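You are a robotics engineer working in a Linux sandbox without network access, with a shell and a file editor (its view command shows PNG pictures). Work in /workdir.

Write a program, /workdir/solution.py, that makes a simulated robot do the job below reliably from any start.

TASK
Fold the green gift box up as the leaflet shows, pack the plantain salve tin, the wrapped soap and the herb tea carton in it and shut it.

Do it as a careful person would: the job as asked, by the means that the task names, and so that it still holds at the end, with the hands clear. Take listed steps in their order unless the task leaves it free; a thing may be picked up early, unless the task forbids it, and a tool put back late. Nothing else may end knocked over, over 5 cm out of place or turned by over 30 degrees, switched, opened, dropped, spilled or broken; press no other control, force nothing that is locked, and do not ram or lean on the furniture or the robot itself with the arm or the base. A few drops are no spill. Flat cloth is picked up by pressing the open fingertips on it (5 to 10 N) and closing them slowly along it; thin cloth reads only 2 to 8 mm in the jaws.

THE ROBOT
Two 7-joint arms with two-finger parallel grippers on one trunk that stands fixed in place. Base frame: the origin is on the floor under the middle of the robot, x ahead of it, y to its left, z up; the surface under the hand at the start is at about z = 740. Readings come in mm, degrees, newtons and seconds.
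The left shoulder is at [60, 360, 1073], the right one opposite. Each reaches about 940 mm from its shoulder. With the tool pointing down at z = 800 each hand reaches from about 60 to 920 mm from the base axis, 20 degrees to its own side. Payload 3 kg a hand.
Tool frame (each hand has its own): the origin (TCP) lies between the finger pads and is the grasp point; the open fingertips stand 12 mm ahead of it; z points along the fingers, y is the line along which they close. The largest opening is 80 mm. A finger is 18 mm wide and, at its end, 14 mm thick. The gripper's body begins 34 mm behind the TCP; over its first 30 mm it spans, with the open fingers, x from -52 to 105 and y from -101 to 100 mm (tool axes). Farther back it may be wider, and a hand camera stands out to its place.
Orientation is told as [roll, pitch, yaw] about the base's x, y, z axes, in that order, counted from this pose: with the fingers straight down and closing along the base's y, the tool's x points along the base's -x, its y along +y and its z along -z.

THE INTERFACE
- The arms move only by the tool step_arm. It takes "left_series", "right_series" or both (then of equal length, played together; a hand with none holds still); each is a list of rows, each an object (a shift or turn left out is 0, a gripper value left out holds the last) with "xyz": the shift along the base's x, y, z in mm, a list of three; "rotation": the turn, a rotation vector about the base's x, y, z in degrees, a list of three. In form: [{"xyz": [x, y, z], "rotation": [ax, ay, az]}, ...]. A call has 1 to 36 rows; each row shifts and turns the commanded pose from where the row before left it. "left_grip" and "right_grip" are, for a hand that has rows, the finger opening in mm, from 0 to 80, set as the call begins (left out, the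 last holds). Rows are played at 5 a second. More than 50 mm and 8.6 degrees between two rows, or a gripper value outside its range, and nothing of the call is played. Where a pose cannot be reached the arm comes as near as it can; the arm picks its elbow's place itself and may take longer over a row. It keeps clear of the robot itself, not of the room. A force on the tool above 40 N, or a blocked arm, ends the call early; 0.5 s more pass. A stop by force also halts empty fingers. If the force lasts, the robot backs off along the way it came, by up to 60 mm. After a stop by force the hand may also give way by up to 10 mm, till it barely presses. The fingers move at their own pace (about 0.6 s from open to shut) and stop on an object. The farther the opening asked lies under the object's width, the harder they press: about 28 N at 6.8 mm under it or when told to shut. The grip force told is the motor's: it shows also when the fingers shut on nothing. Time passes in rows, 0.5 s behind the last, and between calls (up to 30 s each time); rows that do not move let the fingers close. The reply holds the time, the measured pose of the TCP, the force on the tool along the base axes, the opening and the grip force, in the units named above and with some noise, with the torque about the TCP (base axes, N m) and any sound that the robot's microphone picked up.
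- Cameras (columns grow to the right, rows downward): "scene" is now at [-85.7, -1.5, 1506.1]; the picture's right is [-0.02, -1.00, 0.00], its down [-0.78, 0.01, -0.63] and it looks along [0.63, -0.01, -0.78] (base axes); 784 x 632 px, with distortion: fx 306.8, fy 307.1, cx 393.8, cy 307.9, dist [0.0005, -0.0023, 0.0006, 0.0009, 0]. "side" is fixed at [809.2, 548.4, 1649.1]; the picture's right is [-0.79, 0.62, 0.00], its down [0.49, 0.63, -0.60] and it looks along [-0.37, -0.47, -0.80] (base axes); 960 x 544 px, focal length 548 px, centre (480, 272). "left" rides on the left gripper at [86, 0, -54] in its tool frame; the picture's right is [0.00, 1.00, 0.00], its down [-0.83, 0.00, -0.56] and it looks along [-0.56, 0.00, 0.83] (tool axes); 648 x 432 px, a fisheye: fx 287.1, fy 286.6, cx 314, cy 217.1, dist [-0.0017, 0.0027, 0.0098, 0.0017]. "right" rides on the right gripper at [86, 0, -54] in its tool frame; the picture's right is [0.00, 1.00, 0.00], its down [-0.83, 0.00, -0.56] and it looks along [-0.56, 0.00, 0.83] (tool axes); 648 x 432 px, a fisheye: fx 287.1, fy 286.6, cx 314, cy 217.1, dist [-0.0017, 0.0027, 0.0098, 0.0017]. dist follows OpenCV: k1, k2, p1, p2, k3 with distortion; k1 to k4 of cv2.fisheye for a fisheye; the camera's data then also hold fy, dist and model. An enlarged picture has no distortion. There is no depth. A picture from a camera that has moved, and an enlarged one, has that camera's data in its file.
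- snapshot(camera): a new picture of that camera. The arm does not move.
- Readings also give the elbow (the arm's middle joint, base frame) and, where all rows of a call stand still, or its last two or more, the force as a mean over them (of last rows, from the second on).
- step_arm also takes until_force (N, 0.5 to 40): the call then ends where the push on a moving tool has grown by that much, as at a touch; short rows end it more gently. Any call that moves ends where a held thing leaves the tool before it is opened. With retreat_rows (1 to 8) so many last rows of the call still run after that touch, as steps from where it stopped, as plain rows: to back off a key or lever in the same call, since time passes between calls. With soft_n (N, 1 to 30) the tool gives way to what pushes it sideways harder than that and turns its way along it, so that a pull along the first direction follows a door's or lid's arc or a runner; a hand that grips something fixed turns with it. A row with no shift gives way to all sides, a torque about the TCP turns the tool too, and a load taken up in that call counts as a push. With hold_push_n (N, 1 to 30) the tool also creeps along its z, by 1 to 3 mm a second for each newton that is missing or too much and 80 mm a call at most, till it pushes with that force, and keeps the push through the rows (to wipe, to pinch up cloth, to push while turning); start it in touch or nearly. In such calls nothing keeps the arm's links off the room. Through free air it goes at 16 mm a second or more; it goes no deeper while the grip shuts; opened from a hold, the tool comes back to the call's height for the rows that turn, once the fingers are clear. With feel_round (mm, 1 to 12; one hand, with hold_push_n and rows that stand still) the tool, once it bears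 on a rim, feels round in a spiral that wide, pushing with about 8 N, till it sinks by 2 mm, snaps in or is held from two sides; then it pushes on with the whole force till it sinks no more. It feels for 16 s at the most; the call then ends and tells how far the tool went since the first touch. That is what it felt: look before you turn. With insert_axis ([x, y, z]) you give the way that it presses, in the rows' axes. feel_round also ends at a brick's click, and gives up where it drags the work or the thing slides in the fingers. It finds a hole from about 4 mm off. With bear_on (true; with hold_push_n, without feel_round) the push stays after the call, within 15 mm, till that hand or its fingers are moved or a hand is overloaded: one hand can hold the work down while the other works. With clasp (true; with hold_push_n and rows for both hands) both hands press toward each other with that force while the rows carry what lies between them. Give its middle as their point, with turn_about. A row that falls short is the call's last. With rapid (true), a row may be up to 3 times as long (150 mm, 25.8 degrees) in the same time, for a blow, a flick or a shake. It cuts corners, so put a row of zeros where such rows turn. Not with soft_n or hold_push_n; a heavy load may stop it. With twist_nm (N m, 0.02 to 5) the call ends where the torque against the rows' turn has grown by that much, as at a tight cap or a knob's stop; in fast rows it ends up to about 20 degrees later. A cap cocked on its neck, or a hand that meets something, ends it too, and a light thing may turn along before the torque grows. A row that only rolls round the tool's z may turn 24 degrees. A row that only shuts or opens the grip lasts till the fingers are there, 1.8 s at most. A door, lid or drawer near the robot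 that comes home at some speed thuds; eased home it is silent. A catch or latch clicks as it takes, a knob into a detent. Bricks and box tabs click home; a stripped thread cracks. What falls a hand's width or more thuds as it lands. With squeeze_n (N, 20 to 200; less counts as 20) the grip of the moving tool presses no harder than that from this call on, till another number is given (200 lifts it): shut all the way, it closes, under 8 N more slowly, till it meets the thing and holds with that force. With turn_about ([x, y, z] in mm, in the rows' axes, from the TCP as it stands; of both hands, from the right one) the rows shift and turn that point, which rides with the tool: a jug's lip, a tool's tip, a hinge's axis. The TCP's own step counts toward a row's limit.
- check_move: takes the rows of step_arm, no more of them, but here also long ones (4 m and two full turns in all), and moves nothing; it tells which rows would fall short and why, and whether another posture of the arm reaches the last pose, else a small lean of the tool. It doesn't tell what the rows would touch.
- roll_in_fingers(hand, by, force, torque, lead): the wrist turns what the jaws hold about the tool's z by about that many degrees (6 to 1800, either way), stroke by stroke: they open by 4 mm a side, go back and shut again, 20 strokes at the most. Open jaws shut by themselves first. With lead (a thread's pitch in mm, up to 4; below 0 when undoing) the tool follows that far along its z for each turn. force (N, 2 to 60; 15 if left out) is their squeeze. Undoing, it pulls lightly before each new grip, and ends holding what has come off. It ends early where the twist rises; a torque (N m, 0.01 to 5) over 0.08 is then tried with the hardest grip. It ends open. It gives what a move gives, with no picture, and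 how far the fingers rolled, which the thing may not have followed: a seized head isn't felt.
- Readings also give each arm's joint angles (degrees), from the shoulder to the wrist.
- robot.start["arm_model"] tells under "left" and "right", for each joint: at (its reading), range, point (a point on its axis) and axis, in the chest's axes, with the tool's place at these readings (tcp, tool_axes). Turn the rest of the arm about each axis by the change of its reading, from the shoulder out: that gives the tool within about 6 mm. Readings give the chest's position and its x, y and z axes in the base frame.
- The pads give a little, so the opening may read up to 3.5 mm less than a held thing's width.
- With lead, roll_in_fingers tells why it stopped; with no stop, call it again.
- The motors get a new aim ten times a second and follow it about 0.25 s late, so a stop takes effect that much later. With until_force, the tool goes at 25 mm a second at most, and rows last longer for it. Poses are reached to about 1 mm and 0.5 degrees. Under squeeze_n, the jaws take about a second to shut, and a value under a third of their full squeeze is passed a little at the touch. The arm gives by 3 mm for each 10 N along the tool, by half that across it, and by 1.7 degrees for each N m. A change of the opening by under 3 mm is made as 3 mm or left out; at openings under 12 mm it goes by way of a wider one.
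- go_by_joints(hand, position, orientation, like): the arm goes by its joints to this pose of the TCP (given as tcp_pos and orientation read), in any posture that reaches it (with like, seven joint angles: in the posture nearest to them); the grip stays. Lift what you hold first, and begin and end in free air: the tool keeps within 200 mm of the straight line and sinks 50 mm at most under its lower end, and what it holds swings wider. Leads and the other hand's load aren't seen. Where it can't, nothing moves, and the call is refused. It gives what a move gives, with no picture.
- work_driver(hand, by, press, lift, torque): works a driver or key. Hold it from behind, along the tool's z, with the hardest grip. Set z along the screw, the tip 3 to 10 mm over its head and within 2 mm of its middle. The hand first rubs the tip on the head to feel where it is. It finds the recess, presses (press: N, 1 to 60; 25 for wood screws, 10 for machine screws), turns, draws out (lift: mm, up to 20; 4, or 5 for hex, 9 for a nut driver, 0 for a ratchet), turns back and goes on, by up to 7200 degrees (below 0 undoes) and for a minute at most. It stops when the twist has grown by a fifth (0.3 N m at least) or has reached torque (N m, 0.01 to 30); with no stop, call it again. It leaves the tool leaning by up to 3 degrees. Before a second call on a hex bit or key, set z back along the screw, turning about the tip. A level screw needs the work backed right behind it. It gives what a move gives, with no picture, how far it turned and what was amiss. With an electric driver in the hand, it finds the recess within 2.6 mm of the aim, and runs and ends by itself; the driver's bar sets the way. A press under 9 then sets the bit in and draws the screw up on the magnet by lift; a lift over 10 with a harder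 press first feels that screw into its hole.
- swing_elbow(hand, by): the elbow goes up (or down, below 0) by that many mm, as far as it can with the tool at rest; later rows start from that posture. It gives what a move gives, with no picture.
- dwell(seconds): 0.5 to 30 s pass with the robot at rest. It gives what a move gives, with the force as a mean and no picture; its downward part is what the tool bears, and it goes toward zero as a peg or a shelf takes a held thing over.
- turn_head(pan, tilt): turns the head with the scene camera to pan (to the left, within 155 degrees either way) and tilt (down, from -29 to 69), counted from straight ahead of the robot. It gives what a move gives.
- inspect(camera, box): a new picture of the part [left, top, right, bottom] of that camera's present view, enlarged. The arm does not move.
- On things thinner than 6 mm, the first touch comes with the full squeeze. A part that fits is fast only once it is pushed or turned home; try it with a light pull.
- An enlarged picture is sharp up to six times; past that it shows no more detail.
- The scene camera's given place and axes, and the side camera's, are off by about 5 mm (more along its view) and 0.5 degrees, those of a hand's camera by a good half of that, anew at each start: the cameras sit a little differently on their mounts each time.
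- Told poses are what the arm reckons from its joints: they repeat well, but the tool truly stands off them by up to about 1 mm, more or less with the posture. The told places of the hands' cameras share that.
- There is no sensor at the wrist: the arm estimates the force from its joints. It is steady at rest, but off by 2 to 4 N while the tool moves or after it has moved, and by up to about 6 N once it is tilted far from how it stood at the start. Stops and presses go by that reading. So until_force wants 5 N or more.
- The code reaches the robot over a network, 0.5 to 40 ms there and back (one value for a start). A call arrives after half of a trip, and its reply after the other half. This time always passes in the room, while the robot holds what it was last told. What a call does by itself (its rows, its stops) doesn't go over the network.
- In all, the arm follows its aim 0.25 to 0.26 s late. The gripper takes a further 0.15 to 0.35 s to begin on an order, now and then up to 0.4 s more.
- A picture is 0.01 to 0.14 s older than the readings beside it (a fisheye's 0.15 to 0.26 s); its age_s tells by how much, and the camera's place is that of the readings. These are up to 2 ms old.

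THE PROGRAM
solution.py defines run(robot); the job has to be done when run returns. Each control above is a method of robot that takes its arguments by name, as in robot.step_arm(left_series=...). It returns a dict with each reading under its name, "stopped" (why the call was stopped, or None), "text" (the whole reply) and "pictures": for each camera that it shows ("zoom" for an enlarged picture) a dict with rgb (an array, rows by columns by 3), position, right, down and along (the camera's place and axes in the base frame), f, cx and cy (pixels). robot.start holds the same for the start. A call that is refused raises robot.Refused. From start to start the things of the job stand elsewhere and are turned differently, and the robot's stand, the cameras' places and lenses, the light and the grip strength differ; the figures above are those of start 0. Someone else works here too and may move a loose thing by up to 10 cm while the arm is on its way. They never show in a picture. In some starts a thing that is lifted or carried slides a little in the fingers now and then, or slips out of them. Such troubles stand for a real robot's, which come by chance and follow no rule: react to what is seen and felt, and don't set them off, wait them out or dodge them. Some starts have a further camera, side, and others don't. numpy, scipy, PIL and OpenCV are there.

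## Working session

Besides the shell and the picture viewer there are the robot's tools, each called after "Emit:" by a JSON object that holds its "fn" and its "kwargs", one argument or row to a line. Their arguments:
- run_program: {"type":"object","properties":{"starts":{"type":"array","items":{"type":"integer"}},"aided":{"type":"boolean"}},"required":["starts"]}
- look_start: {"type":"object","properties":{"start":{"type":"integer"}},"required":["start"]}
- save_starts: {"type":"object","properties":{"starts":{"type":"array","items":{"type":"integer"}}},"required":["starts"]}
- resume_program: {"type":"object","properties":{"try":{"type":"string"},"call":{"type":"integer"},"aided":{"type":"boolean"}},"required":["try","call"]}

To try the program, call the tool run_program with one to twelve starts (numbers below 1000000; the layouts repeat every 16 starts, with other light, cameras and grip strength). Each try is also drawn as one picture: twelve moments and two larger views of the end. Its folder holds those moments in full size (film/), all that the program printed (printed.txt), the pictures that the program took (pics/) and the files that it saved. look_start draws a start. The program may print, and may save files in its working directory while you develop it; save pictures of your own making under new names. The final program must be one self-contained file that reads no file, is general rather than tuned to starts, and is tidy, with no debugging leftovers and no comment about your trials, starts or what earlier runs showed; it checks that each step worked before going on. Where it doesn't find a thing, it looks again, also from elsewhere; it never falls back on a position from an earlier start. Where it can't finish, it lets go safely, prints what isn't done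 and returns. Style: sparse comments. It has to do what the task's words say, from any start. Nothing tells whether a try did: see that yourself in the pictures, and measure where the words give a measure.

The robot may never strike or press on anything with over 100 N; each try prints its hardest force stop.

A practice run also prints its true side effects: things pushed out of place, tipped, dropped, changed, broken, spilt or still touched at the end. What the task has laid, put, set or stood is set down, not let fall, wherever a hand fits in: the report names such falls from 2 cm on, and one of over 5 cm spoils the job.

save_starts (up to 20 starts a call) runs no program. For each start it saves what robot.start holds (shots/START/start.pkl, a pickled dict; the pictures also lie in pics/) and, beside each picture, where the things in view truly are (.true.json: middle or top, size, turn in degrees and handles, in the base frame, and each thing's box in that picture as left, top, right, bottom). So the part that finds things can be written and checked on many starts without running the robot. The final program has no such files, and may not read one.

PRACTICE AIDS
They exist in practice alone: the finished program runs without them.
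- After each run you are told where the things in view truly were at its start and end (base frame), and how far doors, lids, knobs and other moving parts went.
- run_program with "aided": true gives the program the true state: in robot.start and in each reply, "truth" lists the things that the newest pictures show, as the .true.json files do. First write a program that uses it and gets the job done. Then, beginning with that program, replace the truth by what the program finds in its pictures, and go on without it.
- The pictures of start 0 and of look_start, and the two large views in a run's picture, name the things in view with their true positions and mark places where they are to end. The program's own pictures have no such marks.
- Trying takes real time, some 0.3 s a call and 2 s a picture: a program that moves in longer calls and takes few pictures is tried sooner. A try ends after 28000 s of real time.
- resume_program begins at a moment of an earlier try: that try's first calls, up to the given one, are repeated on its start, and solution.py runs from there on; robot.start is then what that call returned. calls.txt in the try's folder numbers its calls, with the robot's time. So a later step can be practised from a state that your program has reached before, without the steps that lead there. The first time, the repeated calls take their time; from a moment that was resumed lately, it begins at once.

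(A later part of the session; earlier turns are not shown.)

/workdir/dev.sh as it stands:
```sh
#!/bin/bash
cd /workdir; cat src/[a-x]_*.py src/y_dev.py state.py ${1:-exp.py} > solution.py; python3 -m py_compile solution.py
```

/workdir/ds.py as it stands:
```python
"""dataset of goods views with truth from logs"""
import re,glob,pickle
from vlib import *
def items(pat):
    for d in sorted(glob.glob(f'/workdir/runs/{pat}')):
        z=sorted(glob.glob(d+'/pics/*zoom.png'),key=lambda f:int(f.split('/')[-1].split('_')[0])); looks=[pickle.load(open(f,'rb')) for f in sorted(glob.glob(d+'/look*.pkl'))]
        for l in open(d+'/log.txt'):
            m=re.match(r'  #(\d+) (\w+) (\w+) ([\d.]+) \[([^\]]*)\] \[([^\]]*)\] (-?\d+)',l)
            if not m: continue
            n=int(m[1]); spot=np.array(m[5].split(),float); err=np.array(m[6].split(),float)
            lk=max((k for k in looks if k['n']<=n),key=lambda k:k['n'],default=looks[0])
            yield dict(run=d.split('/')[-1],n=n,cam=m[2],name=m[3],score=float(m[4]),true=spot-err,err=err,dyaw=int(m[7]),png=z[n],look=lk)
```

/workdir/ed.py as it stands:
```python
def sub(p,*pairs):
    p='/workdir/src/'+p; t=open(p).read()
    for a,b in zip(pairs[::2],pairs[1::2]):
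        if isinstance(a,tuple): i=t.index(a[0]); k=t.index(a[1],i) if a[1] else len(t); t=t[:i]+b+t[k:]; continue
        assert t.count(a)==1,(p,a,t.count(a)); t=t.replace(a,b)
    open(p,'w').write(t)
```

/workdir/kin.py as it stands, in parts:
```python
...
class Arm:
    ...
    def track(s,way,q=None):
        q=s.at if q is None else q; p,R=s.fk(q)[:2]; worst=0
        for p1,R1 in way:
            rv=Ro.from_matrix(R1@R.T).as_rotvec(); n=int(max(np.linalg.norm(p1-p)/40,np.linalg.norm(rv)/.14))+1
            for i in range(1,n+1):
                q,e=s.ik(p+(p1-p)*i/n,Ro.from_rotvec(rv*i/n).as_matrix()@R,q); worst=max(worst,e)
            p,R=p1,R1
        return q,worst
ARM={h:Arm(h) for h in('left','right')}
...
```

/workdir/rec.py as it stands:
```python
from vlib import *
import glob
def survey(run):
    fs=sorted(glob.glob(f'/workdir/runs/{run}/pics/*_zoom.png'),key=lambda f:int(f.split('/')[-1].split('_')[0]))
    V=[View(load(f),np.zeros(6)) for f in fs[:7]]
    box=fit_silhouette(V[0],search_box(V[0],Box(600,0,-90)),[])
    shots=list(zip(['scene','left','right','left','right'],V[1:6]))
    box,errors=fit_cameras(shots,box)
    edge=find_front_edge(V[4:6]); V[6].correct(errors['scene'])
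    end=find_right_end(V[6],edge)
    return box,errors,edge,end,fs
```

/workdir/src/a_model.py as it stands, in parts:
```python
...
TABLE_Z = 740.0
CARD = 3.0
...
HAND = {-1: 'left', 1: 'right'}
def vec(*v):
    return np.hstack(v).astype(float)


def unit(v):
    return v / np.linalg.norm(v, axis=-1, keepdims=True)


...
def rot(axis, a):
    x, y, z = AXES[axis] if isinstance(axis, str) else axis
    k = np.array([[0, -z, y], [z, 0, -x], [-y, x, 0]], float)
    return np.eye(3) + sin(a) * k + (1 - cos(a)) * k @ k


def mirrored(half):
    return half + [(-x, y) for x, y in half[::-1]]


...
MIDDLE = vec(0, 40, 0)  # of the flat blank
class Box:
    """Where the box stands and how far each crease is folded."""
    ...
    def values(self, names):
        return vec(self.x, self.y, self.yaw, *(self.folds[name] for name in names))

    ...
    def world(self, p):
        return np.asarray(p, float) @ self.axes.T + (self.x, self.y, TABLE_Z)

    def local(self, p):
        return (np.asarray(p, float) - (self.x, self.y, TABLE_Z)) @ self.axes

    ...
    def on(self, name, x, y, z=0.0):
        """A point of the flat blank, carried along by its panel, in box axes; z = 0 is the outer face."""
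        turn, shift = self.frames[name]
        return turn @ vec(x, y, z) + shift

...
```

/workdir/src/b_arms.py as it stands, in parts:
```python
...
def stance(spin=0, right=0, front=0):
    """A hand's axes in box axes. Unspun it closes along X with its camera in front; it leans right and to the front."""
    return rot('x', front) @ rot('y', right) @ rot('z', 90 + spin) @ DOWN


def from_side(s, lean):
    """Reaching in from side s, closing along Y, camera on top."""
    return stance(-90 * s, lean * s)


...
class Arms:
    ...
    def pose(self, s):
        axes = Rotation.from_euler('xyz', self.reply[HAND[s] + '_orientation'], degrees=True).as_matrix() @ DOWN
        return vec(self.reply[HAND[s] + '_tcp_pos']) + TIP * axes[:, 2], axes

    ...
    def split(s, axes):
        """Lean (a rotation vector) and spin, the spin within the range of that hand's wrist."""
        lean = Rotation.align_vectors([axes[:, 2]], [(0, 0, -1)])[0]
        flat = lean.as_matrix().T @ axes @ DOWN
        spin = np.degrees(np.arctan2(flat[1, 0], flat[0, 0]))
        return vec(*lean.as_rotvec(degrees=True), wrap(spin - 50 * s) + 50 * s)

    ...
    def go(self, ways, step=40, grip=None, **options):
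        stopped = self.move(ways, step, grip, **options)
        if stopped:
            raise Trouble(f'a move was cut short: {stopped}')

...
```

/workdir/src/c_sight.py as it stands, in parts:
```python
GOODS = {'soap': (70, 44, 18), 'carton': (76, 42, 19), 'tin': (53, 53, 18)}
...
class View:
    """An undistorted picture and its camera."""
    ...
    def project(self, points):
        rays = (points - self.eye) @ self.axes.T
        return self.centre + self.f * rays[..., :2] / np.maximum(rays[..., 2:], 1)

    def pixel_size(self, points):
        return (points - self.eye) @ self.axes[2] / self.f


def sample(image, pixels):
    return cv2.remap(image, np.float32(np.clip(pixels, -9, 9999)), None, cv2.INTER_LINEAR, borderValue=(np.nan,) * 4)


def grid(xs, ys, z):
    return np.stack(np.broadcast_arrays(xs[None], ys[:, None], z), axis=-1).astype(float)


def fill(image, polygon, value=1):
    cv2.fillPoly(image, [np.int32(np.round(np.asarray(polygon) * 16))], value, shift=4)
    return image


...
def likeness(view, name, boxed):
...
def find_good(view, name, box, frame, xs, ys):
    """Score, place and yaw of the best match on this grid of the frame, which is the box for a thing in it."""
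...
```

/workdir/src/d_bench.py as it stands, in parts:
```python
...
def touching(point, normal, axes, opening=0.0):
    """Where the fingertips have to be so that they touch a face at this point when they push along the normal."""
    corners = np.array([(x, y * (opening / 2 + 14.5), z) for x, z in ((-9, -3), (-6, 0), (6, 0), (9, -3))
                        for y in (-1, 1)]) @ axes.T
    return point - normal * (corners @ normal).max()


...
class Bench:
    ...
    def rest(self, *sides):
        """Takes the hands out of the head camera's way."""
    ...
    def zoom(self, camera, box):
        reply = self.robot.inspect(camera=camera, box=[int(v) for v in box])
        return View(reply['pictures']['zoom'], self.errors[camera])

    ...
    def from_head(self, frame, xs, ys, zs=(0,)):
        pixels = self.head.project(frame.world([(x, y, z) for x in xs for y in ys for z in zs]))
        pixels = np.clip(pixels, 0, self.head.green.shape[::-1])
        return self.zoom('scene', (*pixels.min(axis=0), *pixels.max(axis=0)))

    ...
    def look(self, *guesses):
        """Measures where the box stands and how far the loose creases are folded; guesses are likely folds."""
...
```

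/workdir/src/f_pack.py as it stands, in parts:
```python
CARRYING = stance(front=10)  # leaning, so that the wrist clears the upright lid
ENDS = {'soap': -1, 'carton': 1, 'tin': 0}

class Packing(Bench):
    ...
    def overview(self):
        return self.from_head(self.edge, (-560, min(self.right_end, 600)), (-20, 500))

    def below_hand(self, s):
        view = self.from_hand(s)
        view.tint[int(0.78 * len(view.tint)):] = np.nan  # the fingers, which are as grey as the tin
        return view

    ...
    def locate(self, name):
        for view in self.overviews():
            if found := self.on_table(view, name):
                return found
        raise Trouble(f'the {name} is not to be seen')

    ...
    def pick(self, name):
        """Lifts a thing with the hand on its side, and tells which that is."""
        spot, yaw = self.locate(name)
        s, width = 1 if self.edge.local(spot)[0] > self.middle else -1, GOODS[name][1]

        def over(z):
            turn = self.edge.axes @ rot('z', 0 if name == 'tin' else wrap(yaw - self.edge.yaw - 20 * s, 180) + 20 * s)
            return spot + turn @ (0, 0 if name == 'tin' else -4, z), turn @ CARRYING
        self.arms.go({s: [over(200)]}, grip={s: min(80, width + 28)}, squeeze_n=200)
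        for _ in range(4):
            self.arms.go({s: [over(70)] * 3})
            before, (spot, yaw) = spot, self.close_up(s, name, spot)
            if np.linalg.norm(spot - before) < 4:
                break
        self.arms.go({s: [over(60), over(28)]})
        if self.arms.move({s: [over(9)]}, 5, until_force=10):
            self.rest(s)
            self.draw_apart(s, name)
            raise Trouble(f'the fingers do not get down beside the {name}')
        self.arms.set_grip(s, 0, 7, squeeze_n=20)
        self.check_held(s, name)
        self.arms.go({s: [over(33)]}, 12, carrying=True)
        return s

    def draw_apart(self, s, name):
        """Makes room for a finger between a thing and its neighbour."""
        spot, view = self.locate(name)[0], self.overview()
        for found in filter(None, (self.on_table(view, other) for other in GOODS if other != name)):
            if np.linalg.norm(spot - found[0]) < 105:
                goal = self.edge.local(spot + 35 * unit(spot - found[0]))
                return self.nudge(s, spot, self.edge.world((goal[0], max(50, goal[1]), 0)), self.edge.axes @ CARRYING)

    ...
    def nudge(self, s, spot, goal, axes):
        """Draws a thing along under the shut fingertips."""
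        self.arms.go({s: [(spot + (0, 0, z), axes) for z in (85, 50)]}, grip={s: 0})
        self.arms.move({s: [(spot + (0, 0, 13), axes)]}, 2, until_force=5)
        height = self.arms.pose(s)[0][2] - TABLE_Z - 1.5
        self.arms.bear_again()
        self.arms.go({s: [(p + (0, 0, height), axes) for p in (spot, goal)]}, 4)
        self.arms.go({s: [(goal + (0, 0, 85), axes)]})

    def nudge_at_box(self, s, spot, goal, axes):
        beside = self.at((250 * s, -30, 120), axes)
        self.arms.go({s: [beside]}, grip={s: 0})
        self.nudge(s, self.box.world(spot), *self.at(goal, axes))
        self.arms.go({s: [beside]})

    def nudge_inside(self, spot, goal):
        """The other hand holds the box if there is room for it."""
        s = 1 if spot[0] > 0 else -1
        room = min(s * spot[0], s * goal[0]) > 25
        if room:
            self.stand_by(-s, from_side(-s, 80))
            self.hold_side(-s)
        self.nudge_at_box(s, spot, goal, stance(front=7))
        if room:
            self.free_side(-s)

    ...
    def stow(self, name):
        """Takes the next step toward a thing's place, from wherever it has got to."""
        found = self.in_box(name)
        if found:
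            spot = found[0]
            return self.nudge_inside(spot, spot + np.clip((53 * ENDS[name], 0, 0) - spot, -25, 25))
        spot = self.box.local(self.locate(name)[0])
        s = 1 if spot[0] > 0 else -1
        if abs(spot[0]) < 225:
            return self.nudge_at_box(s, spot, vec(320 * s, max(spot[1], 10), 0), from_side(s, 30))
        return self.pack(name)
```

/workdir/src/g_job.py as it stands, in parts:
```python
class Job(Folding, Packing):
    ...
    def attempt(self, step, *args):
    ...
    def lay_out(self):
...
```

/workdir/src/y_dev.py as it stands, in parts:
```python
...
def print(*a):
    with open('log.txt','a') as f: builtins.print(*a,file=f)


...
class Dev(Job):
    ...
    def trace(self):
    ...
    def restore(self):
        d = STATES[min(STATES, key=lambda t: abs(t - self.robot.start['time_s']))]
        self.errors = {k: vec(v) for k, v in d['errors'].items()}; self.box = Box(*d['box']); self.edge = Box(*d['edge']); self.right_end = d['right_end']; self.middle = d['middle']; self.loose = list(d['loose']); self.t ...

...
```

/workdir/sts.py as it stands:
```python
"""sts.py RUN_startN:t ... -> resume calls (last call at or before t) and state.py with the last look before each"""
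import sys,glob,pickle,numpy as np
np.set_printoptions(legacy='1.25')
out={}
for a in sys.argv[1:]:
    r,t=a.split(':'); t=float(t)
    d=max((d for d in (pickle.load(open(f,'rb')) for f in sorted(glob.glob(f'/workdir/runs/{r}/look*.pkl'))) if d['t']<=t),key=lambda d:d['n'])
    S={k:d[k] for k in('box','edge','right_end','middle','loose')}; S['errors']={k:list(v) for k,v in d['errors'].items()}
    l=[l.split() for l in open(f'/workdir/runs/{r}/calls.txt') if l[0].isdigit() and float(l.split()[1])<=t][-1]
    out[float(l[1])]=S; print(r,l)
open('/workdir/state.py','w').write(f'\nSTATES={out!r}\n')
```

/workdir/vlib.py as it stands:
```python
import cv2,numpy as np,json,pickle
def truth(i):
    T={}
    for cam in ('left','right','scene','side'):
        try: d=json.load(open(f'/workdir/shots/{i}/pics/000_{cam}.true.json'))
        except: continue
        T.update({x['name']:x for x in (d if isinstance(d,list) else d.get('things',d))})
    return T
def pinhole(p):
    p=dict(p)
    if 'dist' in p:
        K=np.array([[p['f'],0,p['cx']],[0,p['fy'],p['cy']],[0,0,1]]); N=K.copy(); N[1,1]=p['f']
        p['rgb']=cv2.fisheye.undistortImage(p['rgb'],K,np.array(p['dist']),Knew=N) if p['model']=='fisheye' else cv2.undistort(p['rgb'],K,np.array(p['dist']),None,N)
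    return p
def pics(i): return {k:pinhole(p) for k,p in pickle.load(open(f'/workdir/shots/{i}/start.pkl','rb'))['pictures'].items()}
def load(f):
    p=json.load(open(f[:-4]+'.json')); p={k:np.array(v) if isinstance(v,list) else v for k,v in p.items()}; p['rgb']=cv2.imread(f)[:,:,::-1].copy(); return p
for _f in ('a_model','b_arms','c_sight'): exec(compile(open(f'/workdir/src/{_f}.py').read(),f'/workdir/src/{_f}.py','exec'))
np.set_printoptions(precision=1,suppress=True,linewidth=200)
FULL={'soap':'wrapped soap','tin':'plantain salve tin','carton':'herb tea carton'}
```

```bash
cd /workdir && awk '/^\[7[3-9]/{p=1} /^\[8[1-9]/{p=0} p' runs/088_start69/log.txt | cut -c1-165 | head -30; awk '/^\[8[0-9]/{p=1} /^\[8[4-9]/{p=0} p' runs/088_start65/log.txt | cut -c1-165 | head; cat kin.py | head -50
```

```text
[78] held tin: l p[-237.6   99.5    9. ] e[ 0.2 -0.  -0. ] F[ 0.5  1.7 -1.6] g51.9
[741.1] #91 Box(440.3,0.1,-89.3) sh0.90 [ 1.3 -0.9 -0.3] lid=3
   # in soap[-52   2  12]-3/0 carton[118  -1   9]1/0
  #92 scene carton 0.17 [395.5 -39. ] [-44.5  78. ] 89 0
  #93 scene carton 0.17 [395.5 -39. ] [-44.5  78. ] 89 0
[751.8] ! ['nudge_at_box:1254', 'nudge:1245'] stopped in row 16 (right hand): the force on the tool passed its limit at 46 N (the readin
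[752.6] ! ['nudge_at_box:1254', 'nudge:1245'] stopped in row 1 (right hand): the force on the tool changed by as much as was asked; the 
[753.7] ! ['nudge_at_box:1254', 'nudge:1248'] stopped in row 3 (right hand): the force on the tool passed its limit at 40 N (the reading
[772.2] #95 Box(440.4,0.5,-89.3) sh0.87 [ 1.4 -0.5 -0.3] lid=3
   # in soap[-52   2  12]-3/0 carton[126   0   9]1/0
  #96 scene carton 0.17 [461.4 110.1] [ 20.4 235.1] -1 0
  #97 scene carton 0.17 [395.2  -9.5] [-45.8 115.5] 89 0
[782.2] ! ['nudge_at_box:1254', 'nudge:1245'] stopped in row 17 (right hand): the force on the tool passed its limit at 64 N (the readin
[783.6] ! ['nudge_at_box:1254', 'nudge:1245'] stopped in row 4 (right hand): the force on the tool changed by as much as was asked; the 
[802.1] #99 Box(440.4,0.4,-89.3) sh0.90 [ 1.4 -0.6 -0.3] lid=3
   # in soap[-52   2  12]-3/0
  #100 scene carton 0.17 [469.9 110.1] [ 25.9 314.1] -1 0
  #101 scene carton 0.17 [469.9 110.1] [ 25.9 314.1] -1 0
[82] held carton: r p[321.1  83.9   8.8] e[ 0.1  0.5 -0.2] F[ 0.2  0.3 -0.2] g40.3
[91.8] #25 Box(546.5,6.0,254.7) sh0.93 [-0.5  0.  -0.3] front=-0 feL=-1/-0 feR=1/-0
  #30 left tin 79.91 [740.7 161.9] [-0.3 -0.1] 0 0
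[102] held tin: l p[-200.6  146.3    8.7] e[ 0.9  0.  -0.3] F[1.4 1.6 0.3] g51.8
[113.8] #31 Box(546.5,6.0,254.7) sh0.93 [-0.5  0.  -0.3] front=-0 feL=-1/-0 feR=1/-0
[124] slid: r p[134.  -38.2   3.7] e[ 0.7 -0.7  3.7] F[ 4.  -2.8  7.8] g0.0
[130.2] #35 Box(440.0,-6.0,264.9) sh0.93 [ 0.   0.  -0.1] front=0 feL=-1/0 feR=-1/0
[136.0] ! ['attempt:1294', 'slide_blank:768'] stopped in row 3 (left hand): the force on the tool passed its limit at 40 N (the readings
[138] slid: r p[103.6  33.1   3.6] e[-0.6  0.6  3.6] F[1.5 0.3 8.1] g0.0
[144.9] #39 Box(431.4,-4.7,265.8) sh0.95 [-0.6  0.3 -0.2] front=0 feL=-1/0 feR=-0/0
import numpy as np, pickle
from scipy.spatial.transform import Rotation as Ro
from lib import *
AM=pickle.load(open('/workdir/shots/0/start.pkl','rb'))['arm_model']
CH=np.array([0,0,1073.])
def rodr(a,t):
    K=np.array([[0,-a[2],a[1]],[a[2],0,-a[0]],[-a[1],a[0],0]]); return np.eye(3)+np.sin(t)*K+(1-np.cos(t))*K@K
class Arm:
    def __init__(s,h):
        m=AM[h]; s.at=np.array(m['at']); s.lim=np.array(m['range']); s.P=np.array(m['point'])+CH
        s.A=np.array(m['axis']); s.A/=np.linalg.norm(s.A,axis=1)[:,None]; s.tcp=np.array(m['tcp'])+CH; s.T=np.array(m['tool_axes']).T
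    def fk(s,q):
        R=np.eye(3); t=np.zeros(3); P=[];A=[]
        for i in range(7):
            P.append(R@s.P[i]+t); A.append(R@s.A[i])
            Q=rodr(s.A[i],np.radians(q[i]-s.at[i])); t=R@(s.P[i]-Q@s.P[i])+t; R=R@Q
        return R@s.tcp+t,R@s.T,np.array(P),np.array(A)
    def ik(s,p,R,q,it=60,margin=2):
        q=np.array(q,float)
        for k in range(it):
            x,X,P,A=s.fk(q); e=np.r_[(p-x)/300,Ro.from_matrix(R@X.T).as_rotvec()]
            if np.linalg.norm(e)<1e-4: break
            J=np.r_[np.cross(A,x-P).T/300,A.T]
            u=(q-s.lim.mean(1))/(np.ptp(s.lim,axis=1)/2); W=np.diag(1/(1+8*u**8))
            Ji=W@J.T@np.linalg.inv(J@W@J.T+1e-3*np.eye(6))
            dq=Ji@e+(np.eye(7)-Ji@J)@(-.05*u**7)*(k<3)
            dq*=min(1,.3/np.abs(dq).max()); q=np.clip(q+np.degrees(dq),s.lim[:,0]+margin,s.lim[:,1]-margin)
        return q,np.linalg.norm(e)*300
    def track(s,way,q=None):
        q=s.at if q is None else q; p,R=s.fk(q)[:2]; worst=0
        for p1,R1 in way:
            rv=Ro.from_matrix(R1@R.T).as_rotvec(); n=int(max(np.linalg.norm(p1-p)/40,np.linalg.norm(rv)/.14))+1
            for i in range(1,n+1):
                q,e=s.ik(p+(p1-p)*i/n,Ro.from_rotvec(rv*i/n).as_matrix()@R,q); worst=max(worst,e)
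            p,R=p1,R1
        return q,worst
ARM={h:Arm(h) for h in('left','right')}
if __name__=='__main__':
    F=Frame(611,-10,-89)
    print(ARM['left'].track([F.tip([-120,0,3],rot('y',-30)@rot('z',90)@RB)]),[9.3, 39.5, 12.6, 115.2, 54.5, 25.2, 59.5])
    print(ARM['right'].track([F.tip([50,-125,0],RB)]),[27.6, 31.7, 6.0, 130.5, -9.9, 18.1, 40.9])
    print(ARM['left'].track([F.tip([-100,30,200],rot('z',90)@RB),F.tip([10,40,100],rot('x',-15)@rot('z',180)@RB)]))
    print(ARM['left'].fk([9.3, 39.5, 12.6, 115.2, 54.5, 25.2, 59.5]))
    for h in ARM:
        for yaw in (-180,-135,-90,0,90,135,180):
            print(h,yaw,ARM[h].track([(np.array([480,0,800.]),rot('z',yaw/2)@R0),(np.array([480,0,760.]),rot('z',yaw)@R0)]))
```

```bash
cd /workdir && cat > t10.py <<'E'
import kin
from vlib import *
A=kin.ARM['left']; q0=vec(0,-15,0,142,0,52,0)
for lean in (10,20,25,30):
  for z in (9,70,200):
    row=[]
    for y in (60,200,360,550):
        for x in range(760,1100,10):
            ax=rot('z',-90)@stance(front=lean); q,e=A.track([(vec(x,y,740+z)-12*ax[:,2],ax)],q0)
            if e>1: break
        row.append((y,x-10,round(np.hypot(x-70,y-360))))
    print(lean,z,row)
E
python3 t10.py; python3 - <<'E'
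import sys; sys.path.insert(0,'/workdir')
from vlib import *
for i in range(16):
    T=truth(i); print(i,[[round(v) for v in T[n]['centre'][:2]] if n in T else None for n in (*FULL.values(),'gift box leaflet')], round(T.get('gift box leaflet',{}).get('yaw',0)))
print(T['gift box leaflet'])
E
```

```text
10 9 [(60, 830, 826), (200, 870, 826), (360, 890, 830), (550, 870, 832)]
10 70 [(60, 840, 836), (200, 880, 835), (360, 900, 840), (550, 870, 832)]
10 200 [(60, 840, 836), (200, 880, 835), (360, 900, 840), (550, 870, 832)]
20 9 [(60, 860, 854), (200, 900, 855), (360, 920, 860), (550, 890, 851)]
20 70 [(60, 870, 864), (200, 910, 865), (360, 930, 870), (550, 910, 871)]
20 200 [(60, 870, 864), (200, 920, 875), (360, 930, 870), (550, 910, 871)]
25 9 [(60, 870, 864), (200, 910, 865), (360, 930, 870), (550, 910, 871)]
25 70 [(60, 880, 873), (200, 920, 875), (360, 940, 880), (550, 920, 881)]
25 200 [(60, 890, 883), (200, 930, 885), (360, 950, 890), (550, 920, 881)]
30 9 [(60, 880, 873), (200, 920, 875), (360, 940, 880), (550, 920, 881)]
30 70 [(60, 890, 883), (200, 940, 894), (360, 950, 890), (550, 930, 891)]
30 200 [(60, 900, 892), (200, 950, 904), (360, 960, 900), (550, 940, 900)]
0 [[626, 228], [485, 407], [502, -347], None] 0
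1 [[513, 235], [741, 162], [658, -290], None] 0
2 [[782, 353], [428, 348], [710, -170], [889, 34]] -92
3 [[510, 221], [717, 247], [749, -297], None] 0
4 [[519, 110], [463, 211], [640, -494], None] 0
5 [[765, 247], [661, 233], [661, -198], None] 0
6 [[707, 159], [521, 139], [736, -338], None] 0
7 [[666, 176], [877, 261], [653, -355], None] 0
8 [[716, 296], [526, 216], [737, -326], None] 0
9 [[744, 420], [524, 409], [588, -175], None] 0
10 [[447, 419], [423, 277], [547, -271], None] 0
11 [[504, 183], [545, 318], [500, -400], None] 0
12 [[648, 229], [510, 262], [570, -288], None] 0
13 [[699, 197], [573, 215], [424, -301], [830, -240]] -108
14 [[680, 127], [524, 192], [584, -406], None] 0
15 [[591, 286], [721, 208], [736, -393], None] 0Traceback (most recent call last):
  File "<stdin>", line 5, in <module>
KeyError: 'gift box leaflet'
```

```bash
cd /workdir && cat > t10.py <<'E'
import kin
from vlib import *
A=kin.ARM['left']; q0=vec(0,-15,0,142,0,52,0); print(A.lim.tolist())
for lean in (40,50):
  for z in (13,85):
    row=[]
    for y in (160,260,360):
        for x in range(860,1100,10):
            R=rot('z',-90); ax=R@stance(-180,0,lean)
            q1,e=A.track([(vec(600,380,950),R@stance(-90)),(vec(700,y,950),R@stance(-179)),(vec(x,y,740+z)-12*ax[:,2],ax)],q0)
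            if e>1: break
            q=q1
        row.append((y,x-10,round(np.hypot(x-70,y-360))))
    print(lean,z,row,q.round())
E
python3 t10.py; ls runs/088_start71/pics/*zoom.png | sed -n '25p;28p'
```

```text
[[-164.0, 164.0], [-99.0, 99.0], [-164.0, 164.0], [6.0, 174.0], [-164.0, 164.0], [-33.0, 179.0], [-209.0, 119.0]]
40 13 [(160, 930, 893), (260, 950, 896), (360, 950, 890)] [  -4.   84.    7.   41.  -14.   14. -173.]
40 85 [(160, 950, 912), (260, 960, 906), (360, 970, 910)] [  -4.   80.    9.   39.  -14.   22. -175.]
50 13 [(160, 930, 893), (260, 950, 896), (360, 960, 900)] [  -2.   95.    5.   27.  -10.    8. -176.]
50 85 [(160, 960, 922), (260, 970, 915), (360, 980, 920)] [  -3.   85.    7.   35.  -14.   10. -173.]
runs/088_start71/pics/077_zoom.png
runs/088_start71/pics/090_zoom.png
```

```bash
cd /workdir && python3 - <<'E'
from ed import sub
sub('f_pack.py',
"""        s, width = 1 if self.edge.local(spot)[0] > self.middle else -1, GOODS[name][1]
""","""        s, width = 1 if self.edge.local(spot)[0] > self.middle else -1, GOODS[name][1]
        to_shoulder = vec(60, -360 * s, TABLE_Z) - spot
        if np.linalg.norm(to_shoulder) > REACH:
            self.draw_near(s, spot, unit(to_shoulder))
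            spot, yaw = self.locate(name)
""",
"""    def draw_apart(self""",'''    def draw_near(self, s, spot, way):
        """A hand that leans far reaches farther than one that picks."""
        axes = self.edge.axes @ stance(180 * s, 0, 40)
        nearer = spot + 250 * way + (0, 0, 170), axes
        self.arms.go({s: [nearer]})
        self.nudge(s, spot + 10 * way, spot + 120 * way, axes)
        self.arms.go({s: [nearer]})
        self.rest(s)

    def draw_apart(self''',
"ENDS = {","REACH = 828  # from below a shoulder, when picking\nENDS = {",
"return self.nudge_at_box(s, spot, vec(320 * s, max(spot[1], 10), 0), from_side(s, 30))","return self.nudge_at_box(s, spot, vec(320 * s, max(spot[1], 10), 0), from_side(s, 50))")
E
python3 sts.py 088_start71:87.65 088_start69:741.15
cat > exp.py <<'E'

def main(j,A):
    j.restore()
    if j.robot.start['time_s']<200:
        j.moved={'soap','carton'}; j.rest(); j.lay_out()
    else:
        j.trace(); j.attempt(j.stow,'carton'); j.look(); print(j.box.local(j.locate('carton')[0]))
E
./dev.sh exp.py
```

```text
088_start71 ['74', '87.6', 's', 'inspect']
088_start69 ['447', '741.1', 's', 'inspect']
```

Emit:
{"fn": "resume_program", "kwargs": {
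  "try": "088_start71",
  "call": 74,
  "aided": true
}}

```text
start 71: the program ran to its end; ended at 202 s after 71 calls; force stops 0; side effects: none; picture: runs/089_start71/film.png
truly, at the start (base frame, mm): green gift box middle [684.0, -72.0, 741.0], turned 135.0 degrees; plantain salve tin middle [877.0, 261.0, 749.0], turned -72.0 degrees; green gift box inside top [681.0, -75.0, 743.0], turned 135.0 degrees; wrapped soap middle [666.0, 176.0, 749.0], turned -130.0 degrees; herb tea carton middle [653.0, -355.0, 749.0], turned -120.0 degrees; green gift box tuck flap middle [518.0, -240.0, 741.0], turned to -0.0 degrees (shut 90.0, open 0.0); green gift box lid middle [571.0, -186.0, 741.0], turned to -0.0 degrees (shut 90.0, open 0.0); green gift box left lid wing middle [644.0, -259.0, 741.0], turned to 0.0 degrees (shut 90.0, open 0.0); green gift box back wall middle [627.0, -130.0, 741.0], turned to -0.0 degrees (shut 90.0, open 0.0); green gift box right lid wing middle [498.0, -114.0, 741.0], turned to 0.0 degrees (shut 90.0, open 0.0); green gift box left back ear middle [708.0, -208.0, 741.0], turned to 0.0 degrees (shut 90.0, open 0.0); green gift box right back ear middle [548.0, -49.0, 741.0], turned to 0.0 degrees (shut 90.0, open 0.0); green gift box right inner wall middle [553.0, 58.0, 741.0], turned to 0.0 degrees (shut 90.0, open 0.0); green gift box right wall top middle [575.0, 36.0, 741.0], turned to 0.0 degrees (shut 90.0, open 0.0); green gift box left outer wall middle [771.0, -158.0, 741.0], turned to -0.0 degrees (shut 90.0, open 0.0); green gift box right outer wall middle [598.0, 14.0, 741.0], turned to -0.0 degrees (shut 90.0, open 0.0)
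truly, at the end (base frame, mm): green gift box middle [522.0, -6.0, 742.0], turned -93.0 degrees; plantain salve tin middle [802.0, 298.0, 749.0], turned -72.0 degrees; green gift box inside top [526.0, -6.0, 743.0], turned -93.0 degrees; wrapped soap middle [687.0, 308.0, 749.0], turned 176.0 degrees; herb tea carton middle [591.0, -386.0, 749.0], turned 175.0 degrees; green gift box right inner wall middle [513.0, -191.0, 742.0], turned to 0.0 degrees (shut 90.0, open 0.0); green gift box left inner wall middle [530.0, 179.0, 742.0], turned to 0.0 degrees (shut 90.0, open 0.0); green gift box right wall top middle [515.0, -160.0, 742.0], turned to 0.0 degrees (shut 90.0, open 0.0); green gift box left wall top middle [529.0, 148.0, 742.0], turned to 0.0 degrees (shut 90.0, open 0.0); green gift box right outer wall middle [516.0, -128.0, 742.0], turned to 0.0 degrees (shut 90.0, open 0.0); green gift box left outer wall middle [527.0, 116.0, 742.0], turned to 0.0 degrees (shut 90.0, open 0.0); green gift box right front ear middle [437.0, -115.0, 742.0], turned to 0.0 degrees (shut 90.0, open 0.0); green gift box left front ear middle [448.0, 111.0, 742.0], turned to 0.2 degrees (shut 90.0, open 0.0); green gift box right back ear middle [596.0, -122.0, 742.0], turned to 0.0 degrees (shut 90.0, open 0.0); green gift box left back ear middle [607.0, 103.0, 742.0], turned to 0.1 degrees (shut 90.0, open 0.0); green gift box right lid wing middle [678.0, -116.0, 742.0], turned to 0.2 degrees (shut 90.0, open 0.0)
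truly, parts that move: green gift box tuck flap turns from 90 (shut) to 0 (open) degrees: -0 at the start, -0 to -0 on the way, 0 at the end; green gift box lid turns from 90 (shut) to 0 (open) degrees: -0 at the start, -0 to 0.1 on the way, 0 at the end; green gift box left lid wing turns from 90 (shut) to 0 (open) degrees: 0 at the start, 0 to 0.1 on the way, 0.1 at the end; green gift box back wall turns from 90 (shut) to 0 (open) degrees: -0 at the start, -0.1 to -0 on the way, -0 at the end; green gift box right lid wing turns from 90 (shut) to 0 (open) degrees: 0 at the start, 0 to 0.2 on the way, 0.2 at the end; green gift box left back ear turns from 90 (shut) to 0 (open) degrees: 0 at the start, 0 to 0.1 on the way, 0.1 at the end; green gift box right back ear turns from 90 (shut) to 0 (open) degrees: 0 at the start, 0 to 0.2 on the way, 0 at the end; green gift box right inner wall turns from 90 (shut) to 0 (open) degrees: 0 at the start, 0 to 0 on the way, 0 at the end
```

Emit:
{"fn": "resume_program", "kwargs": {
  "try": "088_start69",
  "call": 447,
  "aided": true
}}

```text
start 69: the program ran to its end; ended at 772 s after 24 calls; force stops 1, the hardest at 40 N; side effects: none; picture: runs/090_start69/film.png
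truly, at the start (base frame, mm): green gift box middle [497.0, 36.0, 741.0], turned -107.0 degrees; plantain salve tin middle [661.0, 234.0, 749.0], turned 105.0 degrees; green gift box inside top [501.0, 35.0, 743.0], turned -107.0 degrees; wrapped soap middle [765.0, 247.0, 749.0], turned -108.0 degrees; herb tea carton middle [661.0, -198.0, 749.0], turned 42.0 degrees; green gift box right back ear middle [541.0, -95.0, 741.0], turned to 0.0 degrees (shut 90.0, open 0.0); green gift box right wall top middle [453.0, -111.0, 741.0], turned to 0.0 degrees (shut 90.0, open 0.0); green gift box right outer wall middle [462.0, -80.0, 741.0], turned to -0.0 degrees (shut 90.0, open 0.0); green gift box right inner wall middle [444.0, -141.0, 741.0], turned to 0.0 degrees (shut 90.0, open 0.0); green gift box right lid wing middle [622.0, -109.0, 741.0], turned to 0.0 degrees (shut 90.0, open 0.0); green gift box right front ear middle [389.0, -49.0, 741.0], turned to -0.0 degrees (shut 90.0, open 0.0); green gift box back wall middle [575.0, 13.0, 741.0], turned to -0.0 degrees (shut 90.0, open 0.0); green gift box lid middle [651.0, -10.0, 741.0], turned to -0.0 degrees (shut 90.0, open 0.0); green gift box left inner wall middle [551.0, 214.0, 741.0], turned to 0.0 degrees (shut 90.0, open 0.0); green gift box left wall top middle [542.0, 184.0, 741.0], turned to 0.0 degrees (shut 90.0, open 0.0); green gift box front wall middle [420.0, 60.0, 741.0], turned to -0.0 degrees (shut 90.0, open 0.0)
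truly, at the end (base frame, mm): green gift box middle [439.0, 1.0, 741.0], turned -89.0 degrees; plantain salve tin middle [546.0, 337.0, 749.0], turned 82.0 degrees; green gift box inside top [443.0, 1.0, 743.0], turned -89.0 degrees; wrapped soap middle [440.0, 53.0, 752.0], turned 178.0 degrees; herb tea carton middle [440.0, -120.0, 749.0], turned 2.0 degrees; green gift box left lid wing middle [487.0, 104.0, 850.0], turned to 0.2 degrees (shut 90.0, open 0.0); green gift box right lid wing middle [490.0, -101.0, 850.0], turned to 1.3 degrees (shut 90.0, open 0.0); green gift box left wall top middle [438.0, 91.0, 799.0], turned to 89.8 degrees (shut 90.0, open 0.0); green gift box right wall top middle [441.0, -90.0, 799.0], turned to 89.6 degrees (shut 90.0, open 0.0); green gift box left outer wall middle [437.0, 94.0, 770.0], turned to 89.5 degrees (shut 90.0, open 0.0); green gift box right outer wall middle [441.0, -93.0, 770.0], turned to 89.5 degrees (shut 90.0, open 0.0); green gift box left back ear middle [467.0, 91.0, 769.0], turned to 89.4 degrees (shut 90.0, open 0.0); green gift box right back ear middle [470.0, -89.0, 769.0], turned to 89.4 degrees (shut 90.0, open 0.0); green gift box left inner wall middle [438.0, 87.0, 771.0], turned to 89.5 degrees (shut 90.0, open 0.0); green gift box right inner wall middle [441.0, -86.0, 771.0], turned to 89.7 degrees (shut 90.0, open 0.0); green gift box right front ear middle [411.0, -90.0, 768.0], turned to 89.5 degrees (shut 90.0, open 0.0)
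truly, parts that move: green gift box right back ear turns from 90 (shut) to 0 (open) degrees: 0 at the start, -28.1 to 141 on the way, 89.4 at the end; green gift box right wall top turns from 90 (shut) to 0 (open) degrees: 0 at the start, -0.1 to 95.2 on the way, 89.6 at the end; green gift box right outer wall turns from 90 (shut) to 0 (open) degrees: -0 at the start, -0 to 90.4 on the way, 89.5 at the end; green gift box right inner wall turns from 90 (shut) to 0 (open) degrees: 0 at the start, -0.1 to 111.7 on the way, 89.7 at the end; green gift box right lid wing turns from 90 (shut) to 0 (open) degrees: 0 at the start, 0 to 8.2 on the way, 1.3 at the end; green gift box right front ear turns from 90 (shut) to 0 (open) degrees: -0 at the start, -13.5 to 134.1 on the way, 89.5 at the end; green gift box back wall turns from 90 (shut) to 0 (open) degrees: -0 at the start, -0 to 148.3 on the way, 89.4 at the end; green gift box lid turns from 90 (shut) to 0 (open) degrees: -0 at the start, -0 to 18.7 on the way, 4.7 at the end
```

```bash
cd /workdir && for d in runs/089* runs/090*; do echo == $d; head -22 $d/log.txt | cut -c1-170; done
```

```text
== runs/089_start71
[91.1] #0 Box(684.5,-73.0,135.0) sh0.94 [ 0.5 -1.   0. ] front=0 feL=-0 feR=0
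[104.6] ! ['draw_near:1170', 'nudge:1259'] stopped in row 17 (left hand): the force on the tool changed by as much as was asked; the 
  #6 left tin 69.94 [829.1 218.8] [ 1.1 -0.2] 0 0
[131] held tin: l p[ 104.  -308.6    9.5] e[-0.   0.   0.5] F[ 0.6 -1.6  0.7] g52.0
[142.4] #7 Box(684.4,-73.0,135.0) sh0.93 [ 0.4 -1.   0. ] front=0 feL=-0 feR=0
[156] slid: r p[31.  69.8  3.8] e[-1.1  0.6  3.8] F[ 1.1  4.8 10.7] g0.0
[163.8] #11 Box(583.0,36.2,179.6) sh1.00 [ 1.  -0.8 -0.4] front=0/0 feL=-1/0 feR=-0/0
  #14 scene tin 0.52 [730.6 571.9] [-71.4 273.9] 0 0
[175] slid: r p[-30.9 135.8   3.7] e[0.1 0.6 3.7] F[ 5.6  3.6 10.9] g0.0
[183.3] #15 Box(539.2,21.1,226.9) sh0.98 [ 1.2 -0.9 -0.1] front=-1/0 feL=0/0 feR=1
  #18 scene tin 0.52 [731.6 572.5] [-70.4 274.5] 0 0
[193] slid: r p[ 54.4 128.8   3.8] e[ 0.1 -0.7  3.8] F[ 3.  -2.8  8.7] g0.0
[201.0] #19 Box(522.9,-6.0,267.2) sh0.93 [ 0.9 -0.   0.2] front=-0 feL=0/0 feR=1/0
  #22 scene tin 0.52 [729.9 571.9] [-72.1 273.9] 0 0
== runs/090_start69
  #0 scene carton 0.17 [466.7 109. ] [ 26.7 226. ] -1 0
  #1 scene carton 0.76 [ 441.9 -122.2] [ 1.9 -5.2] -3 0
[746] nudge_at_box:1267 l[-400 44 240]F[ 1 -1 -2] r[250 -30 120]F[1 1 0]: wingR=1 topR=90 outerR=90 feR=90 innerR=90 beR=89 lid=5 front=91 back=89 box[-1.  -1.3  1. ] yaw
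[749] nudge:1258 l[-400 44 240]F[ 0 0 -1] r[123 0 50]F[1 0 0]: innerL=90 box[-1.  -1.3  1. ] yaw0.3 tilt0 soap[-52   2  12]-3/0 carton[118  -1   9]1/0
[752.4] ! ['nudge_at_box:1268', 'nudge:1259'] stopped in row 15 (right hand): the force on the tool changed by as much as was asked; the
[752] nudge:1259 l[-400 44 240]F[0 0 0] r[123 0 26]F[0 2 2]:  box[-1.  -1.3  1. ] yaw0.3 tilt0 soap[-52   2  12]-3/0 carton[119  -1   9]1/0
[764] nudge:1262 l[-400 44 240]F[-1 0 0] r[322 7 24]F[1 0 0]: topL=90 box[-1.  -1.3  1. ] yaw0.3 tilt0 soap[-52   2  12]-3/0 carton[121  -1   9]1/0
[765] nudge:1263 l[-400 45 240]F[1 0 1] r[322 7 84]F[ 1 2 -1]:  box[-1.  -1.3  1. ] yaw0.3 tilt0 soap[-52   2  12]-3/0 carton[121  -1   9]1/0
[766] nudge_at_box:1269 l[-400 44 240]F[ 0 1 -1] r[252 -32 119]F[1 2 0]:  box[-1.  -1.3  1. ] yaw0.3 tilt0 soap[-52   2  12]-3/0 carton[121  -1   9]1/0
[770] rest:669 l[-400 44 240]F[ 1 0 -3] r[403 34 240]F[ 2 1 -1]: outerL=90 beL=89 feL=90 box[-1.  -1.3  1. ] yaw0.3 tilt0 soap[-52   2  12]-3/0 carton[121  -1   9]1/0
[771.5] #9 Box(440.4,0.1,-89.3) sh0.91 [ 1.4 -0.9 -0.3] lid=3
   # in soap[-52   2  12]-3/0 carton[121  -1   9]1/0
[123.1   0.8   0. ]
```

```bash
cd /workdir && python3 - <<'E'
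from ed import sub
sub('f_pack.py',
"""        height = self.arms.pose(s)[0][2] - TABLE_Z - 1.5
""","""        felt = self.arms.pose(s)[0][2] - spot[2]  # too high by as much as the hand has given way
        height = np.clip(touching(vec(0, 0, 16.5), vec(0, 0, -1), axes)[2], felt - 5, felt - 1.5)
""",
"self.nudge_at_box(s, spot, goal, stance(front=7))","self.nudge_at_box(s, spot + (0, 0, CARD), goal + (0, 0, CARD), stance(front=7))",
"""        return self.from_head(self.edge, (-560, min(self.right_end, 600)), (-20, 500))
""","""        view = self.from_head(self.edge, (-560, min(self.right_end, 600)), (-20, 500))
        for s in HAND:  # the fingers are as grey as the tin
            tips = self.arms.pose(s)[0]
            around = tips + [(0, y, z) for y, z in mirrored([(65, -10), (65, 120)])]
            view.tint[fill(np.zeros(view.green.shape, np.uint8), view.project(around)) > 0] = np.nan
        return view
""",
"np.nan  # the fingers, which are as grey as the tin","np.nan  # the fingers")
E
cat > t10.py <<'E'
from rec import *
d='runs/089_start71'; z=sorted(glob.glob(d+'/pics/*zoom.png')); L=pickle.load(open(d+'/look019.pkl','rb'))
p=load(z[22]); v=View(p,L['errors']['scene']); edge=Box(*L['edge']); box=Box(*L['box'])
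xs, ys = np.arange(-650, L['right_end']+30, 3.0), np.arange(-15, 520, 3.0)
print(find_good(v,'tin',box,edge,xs,ys))
for s in HAND:
    around=vec(480,-400*s,980)+[(0, y, z) for y, z in mirrored([(65, -10), (65, 120)])]
    v.tint[fill(np.zeros(v.green.shape, np.uint8), v.project(around)) > 0] = np.nan
print(find_good(v,'tin',box,edge,xs,ys))
Lk=np.nan_to_num(likeness(v,'tin',False),nan=.5)
cv2.imwrite('v/m.png',np.hstack([p['rgb'][:,:,::-1],np.uint8(np.dstack([Lk*255]*3))])[:480])
E
python3 t10.py
```

```text
(0.5243110656738281, array([729.9, 571.9, 740. ]), np.float64(-124.5))
(0.523228645324707, array([801.4, 294.6, 740. ]), np.float64(-124.5))
```

View /workdir/v/m.png

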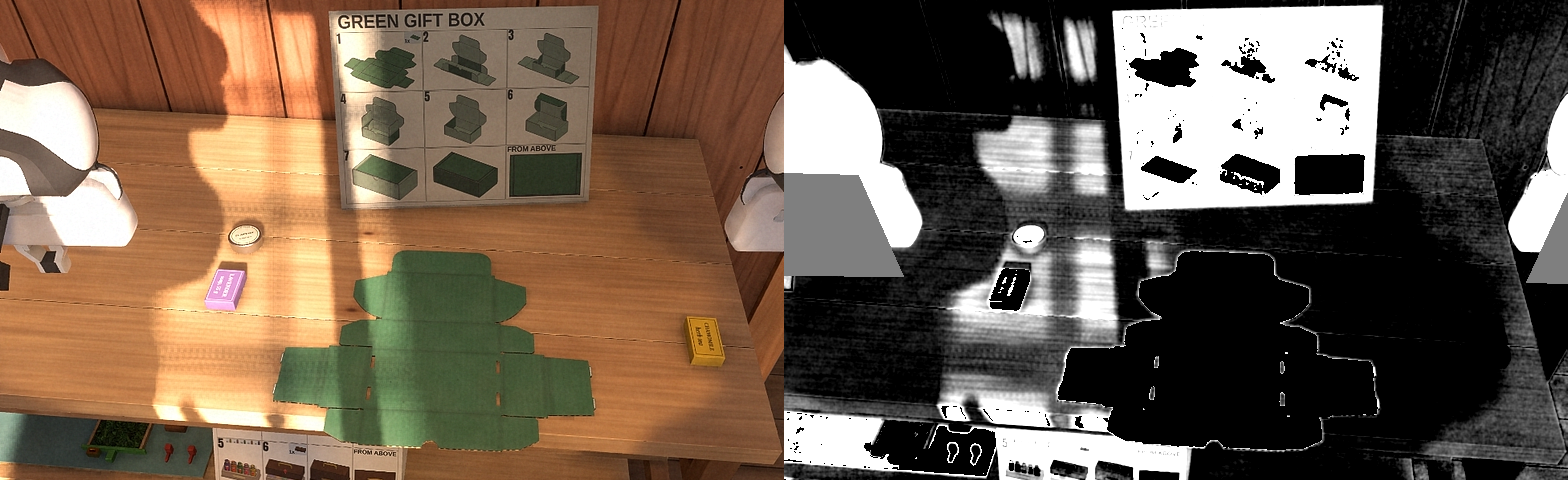

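```bash
cd /workdir && cat > t13.py <<'E'
from ds import *
import sys,time
def ring(view,spot,reach,gain,step=0.5):
    frame=Box(*spot[:2],0); near=np.arange(-reach,reach,step)
    light=np.nan_to_num(sample(view.light,view.project(frame.world(grid(near,near,18)))))
    lines=np.tanh(gain*cv2.morphologyEx(light,cv2.MORPH_BLACKHAT,cv2.getStructuringElement(cv2.MORPH_ELLIPSE,(7,7))))
    r=step*np.hypot(*np.mgrid[-48:49,-48:49]); on=abs(r-20.75)<0.4; off=abs(r-18.2)<0.5
    return cv2.filter2D(lines,-1,on/on.sum()-off/off.sum()),near
if __name__=='__main__':
  R=[]
  for d in sorted(glob.glob('runs/08[358]*')+glob.glob('runs/07[279]*')):
    z=sorted(glob.glob(d+'/pics/*zoom.png'),key=lambda f:int(f.split('/')[-1].split('_')[0])); ls=sorted(glob.glob(d+'/look*.pkl'))
    if not ls: continue
    L=pickle.load(open(ls[0],'rb')); v=View(load(z[L['n']]),L['errors']['scene']); t=L['truth'].get(FULL['tin']); c=Box(*L['box']).world(MIDDLE); row=[]
    for gain in (8,16):
        S,near=ring(v,c,400,gain); T=np.nan
        if t:
            m=np.hypot(near[None]+c[0]-t['centre'][0],near[:,None]+c[1]-t['centre'][1])<12; px=v.project(vec(t['centre']))
            if m.any() and (px>35).all() and (px<vec(784,632)-35).all(): T=S[m].max()
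            S[m]=0
        row+=[T,S.max()]
    R.append((v.pixel_size(c),*row))
  R=np.array(R); np.set_printoptions(precision=2)
  print(len(R),np.isfinite(R[:,1]).sum()); print(np.nanpercentile(R,[0,5,25,50,95,100],axis=0).T); print(R[np.argsort(R[:,1])][:8])
  R=[]
  for it in list(items('08[358]*'))+list(items('079*')):
    if it['cam']=='scene' or it['run']=='083_start35' and it['n']>40 or it['name']!='tin' and it['n']%3: continue
    v=View(load(it['png']),it['look']['errors'][it['cam']]); row=[]
    for gain in (8,16):
        S,near=ring(v,it['true'],150 if it['name']=='tin' else 55,gain); m=np.hypot(near[None],near[:,None])<12; T=np.nan
        if it['name']=='tin': T=S[m].max(); S[m]=0
        row+=[T,S.max()]
    R.append(row)
  R=np.array(R); print(np.nanpercentile(R,[0,5,25,50,95,100],axis=0).T); print(R[np.argsort(R[:,0])][:6])
E
timeout 570 python3 t13.py
```

```text
46 26
[[0.71 0.71 0.75 0.79 0.87 0.97]
 [0.5  0.55 0.69 0.76 0.81 0.86]
 [0.16 0.18 0.2  0.22 0.27 0.28]
 [0.74 0.78 0.87 0.91 0.95 0.96]
 [0.23 0.24 0.26 0.27 0.31 0.34]]
[[0.78 0.5  0.22 0.74 0.27]
 [0.76 0.53 0.18 0.77 0.25]
 [0.76 0.61 0.21 0.82 0.29]
 [0.72 0.63 0.16 0.86 0.24]
 [0.78 0.64 0.23 0.85 0.29]
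 [0.81 0.64 0.26 0.88 0.27]
 [0.79 0.68 0.25 0.87 0.28]
 [0.75 0.69 0.24 0.89 0.31]]
[[0.04 0.63 0.76 0.82 0.9  0.95]
 [0.12 0.16 0.19 0.2  0.26 0.68]
 [0.05 0.82 0.9  0.93 0.97 0.99]
 [0.19 0.21 0.23 0.25 0.32 0.85]]
[[0.04 0.68 0.05 0.85]
 [0.1  0.64 0.17 0.83]
 [0.6  0.14 0.82 0.23]
 [0.62 0.18 0.8  0.26]
 [0.63 0.23 0.82 0.25]
 [0.64 0.22 0.84 0.23]]
```

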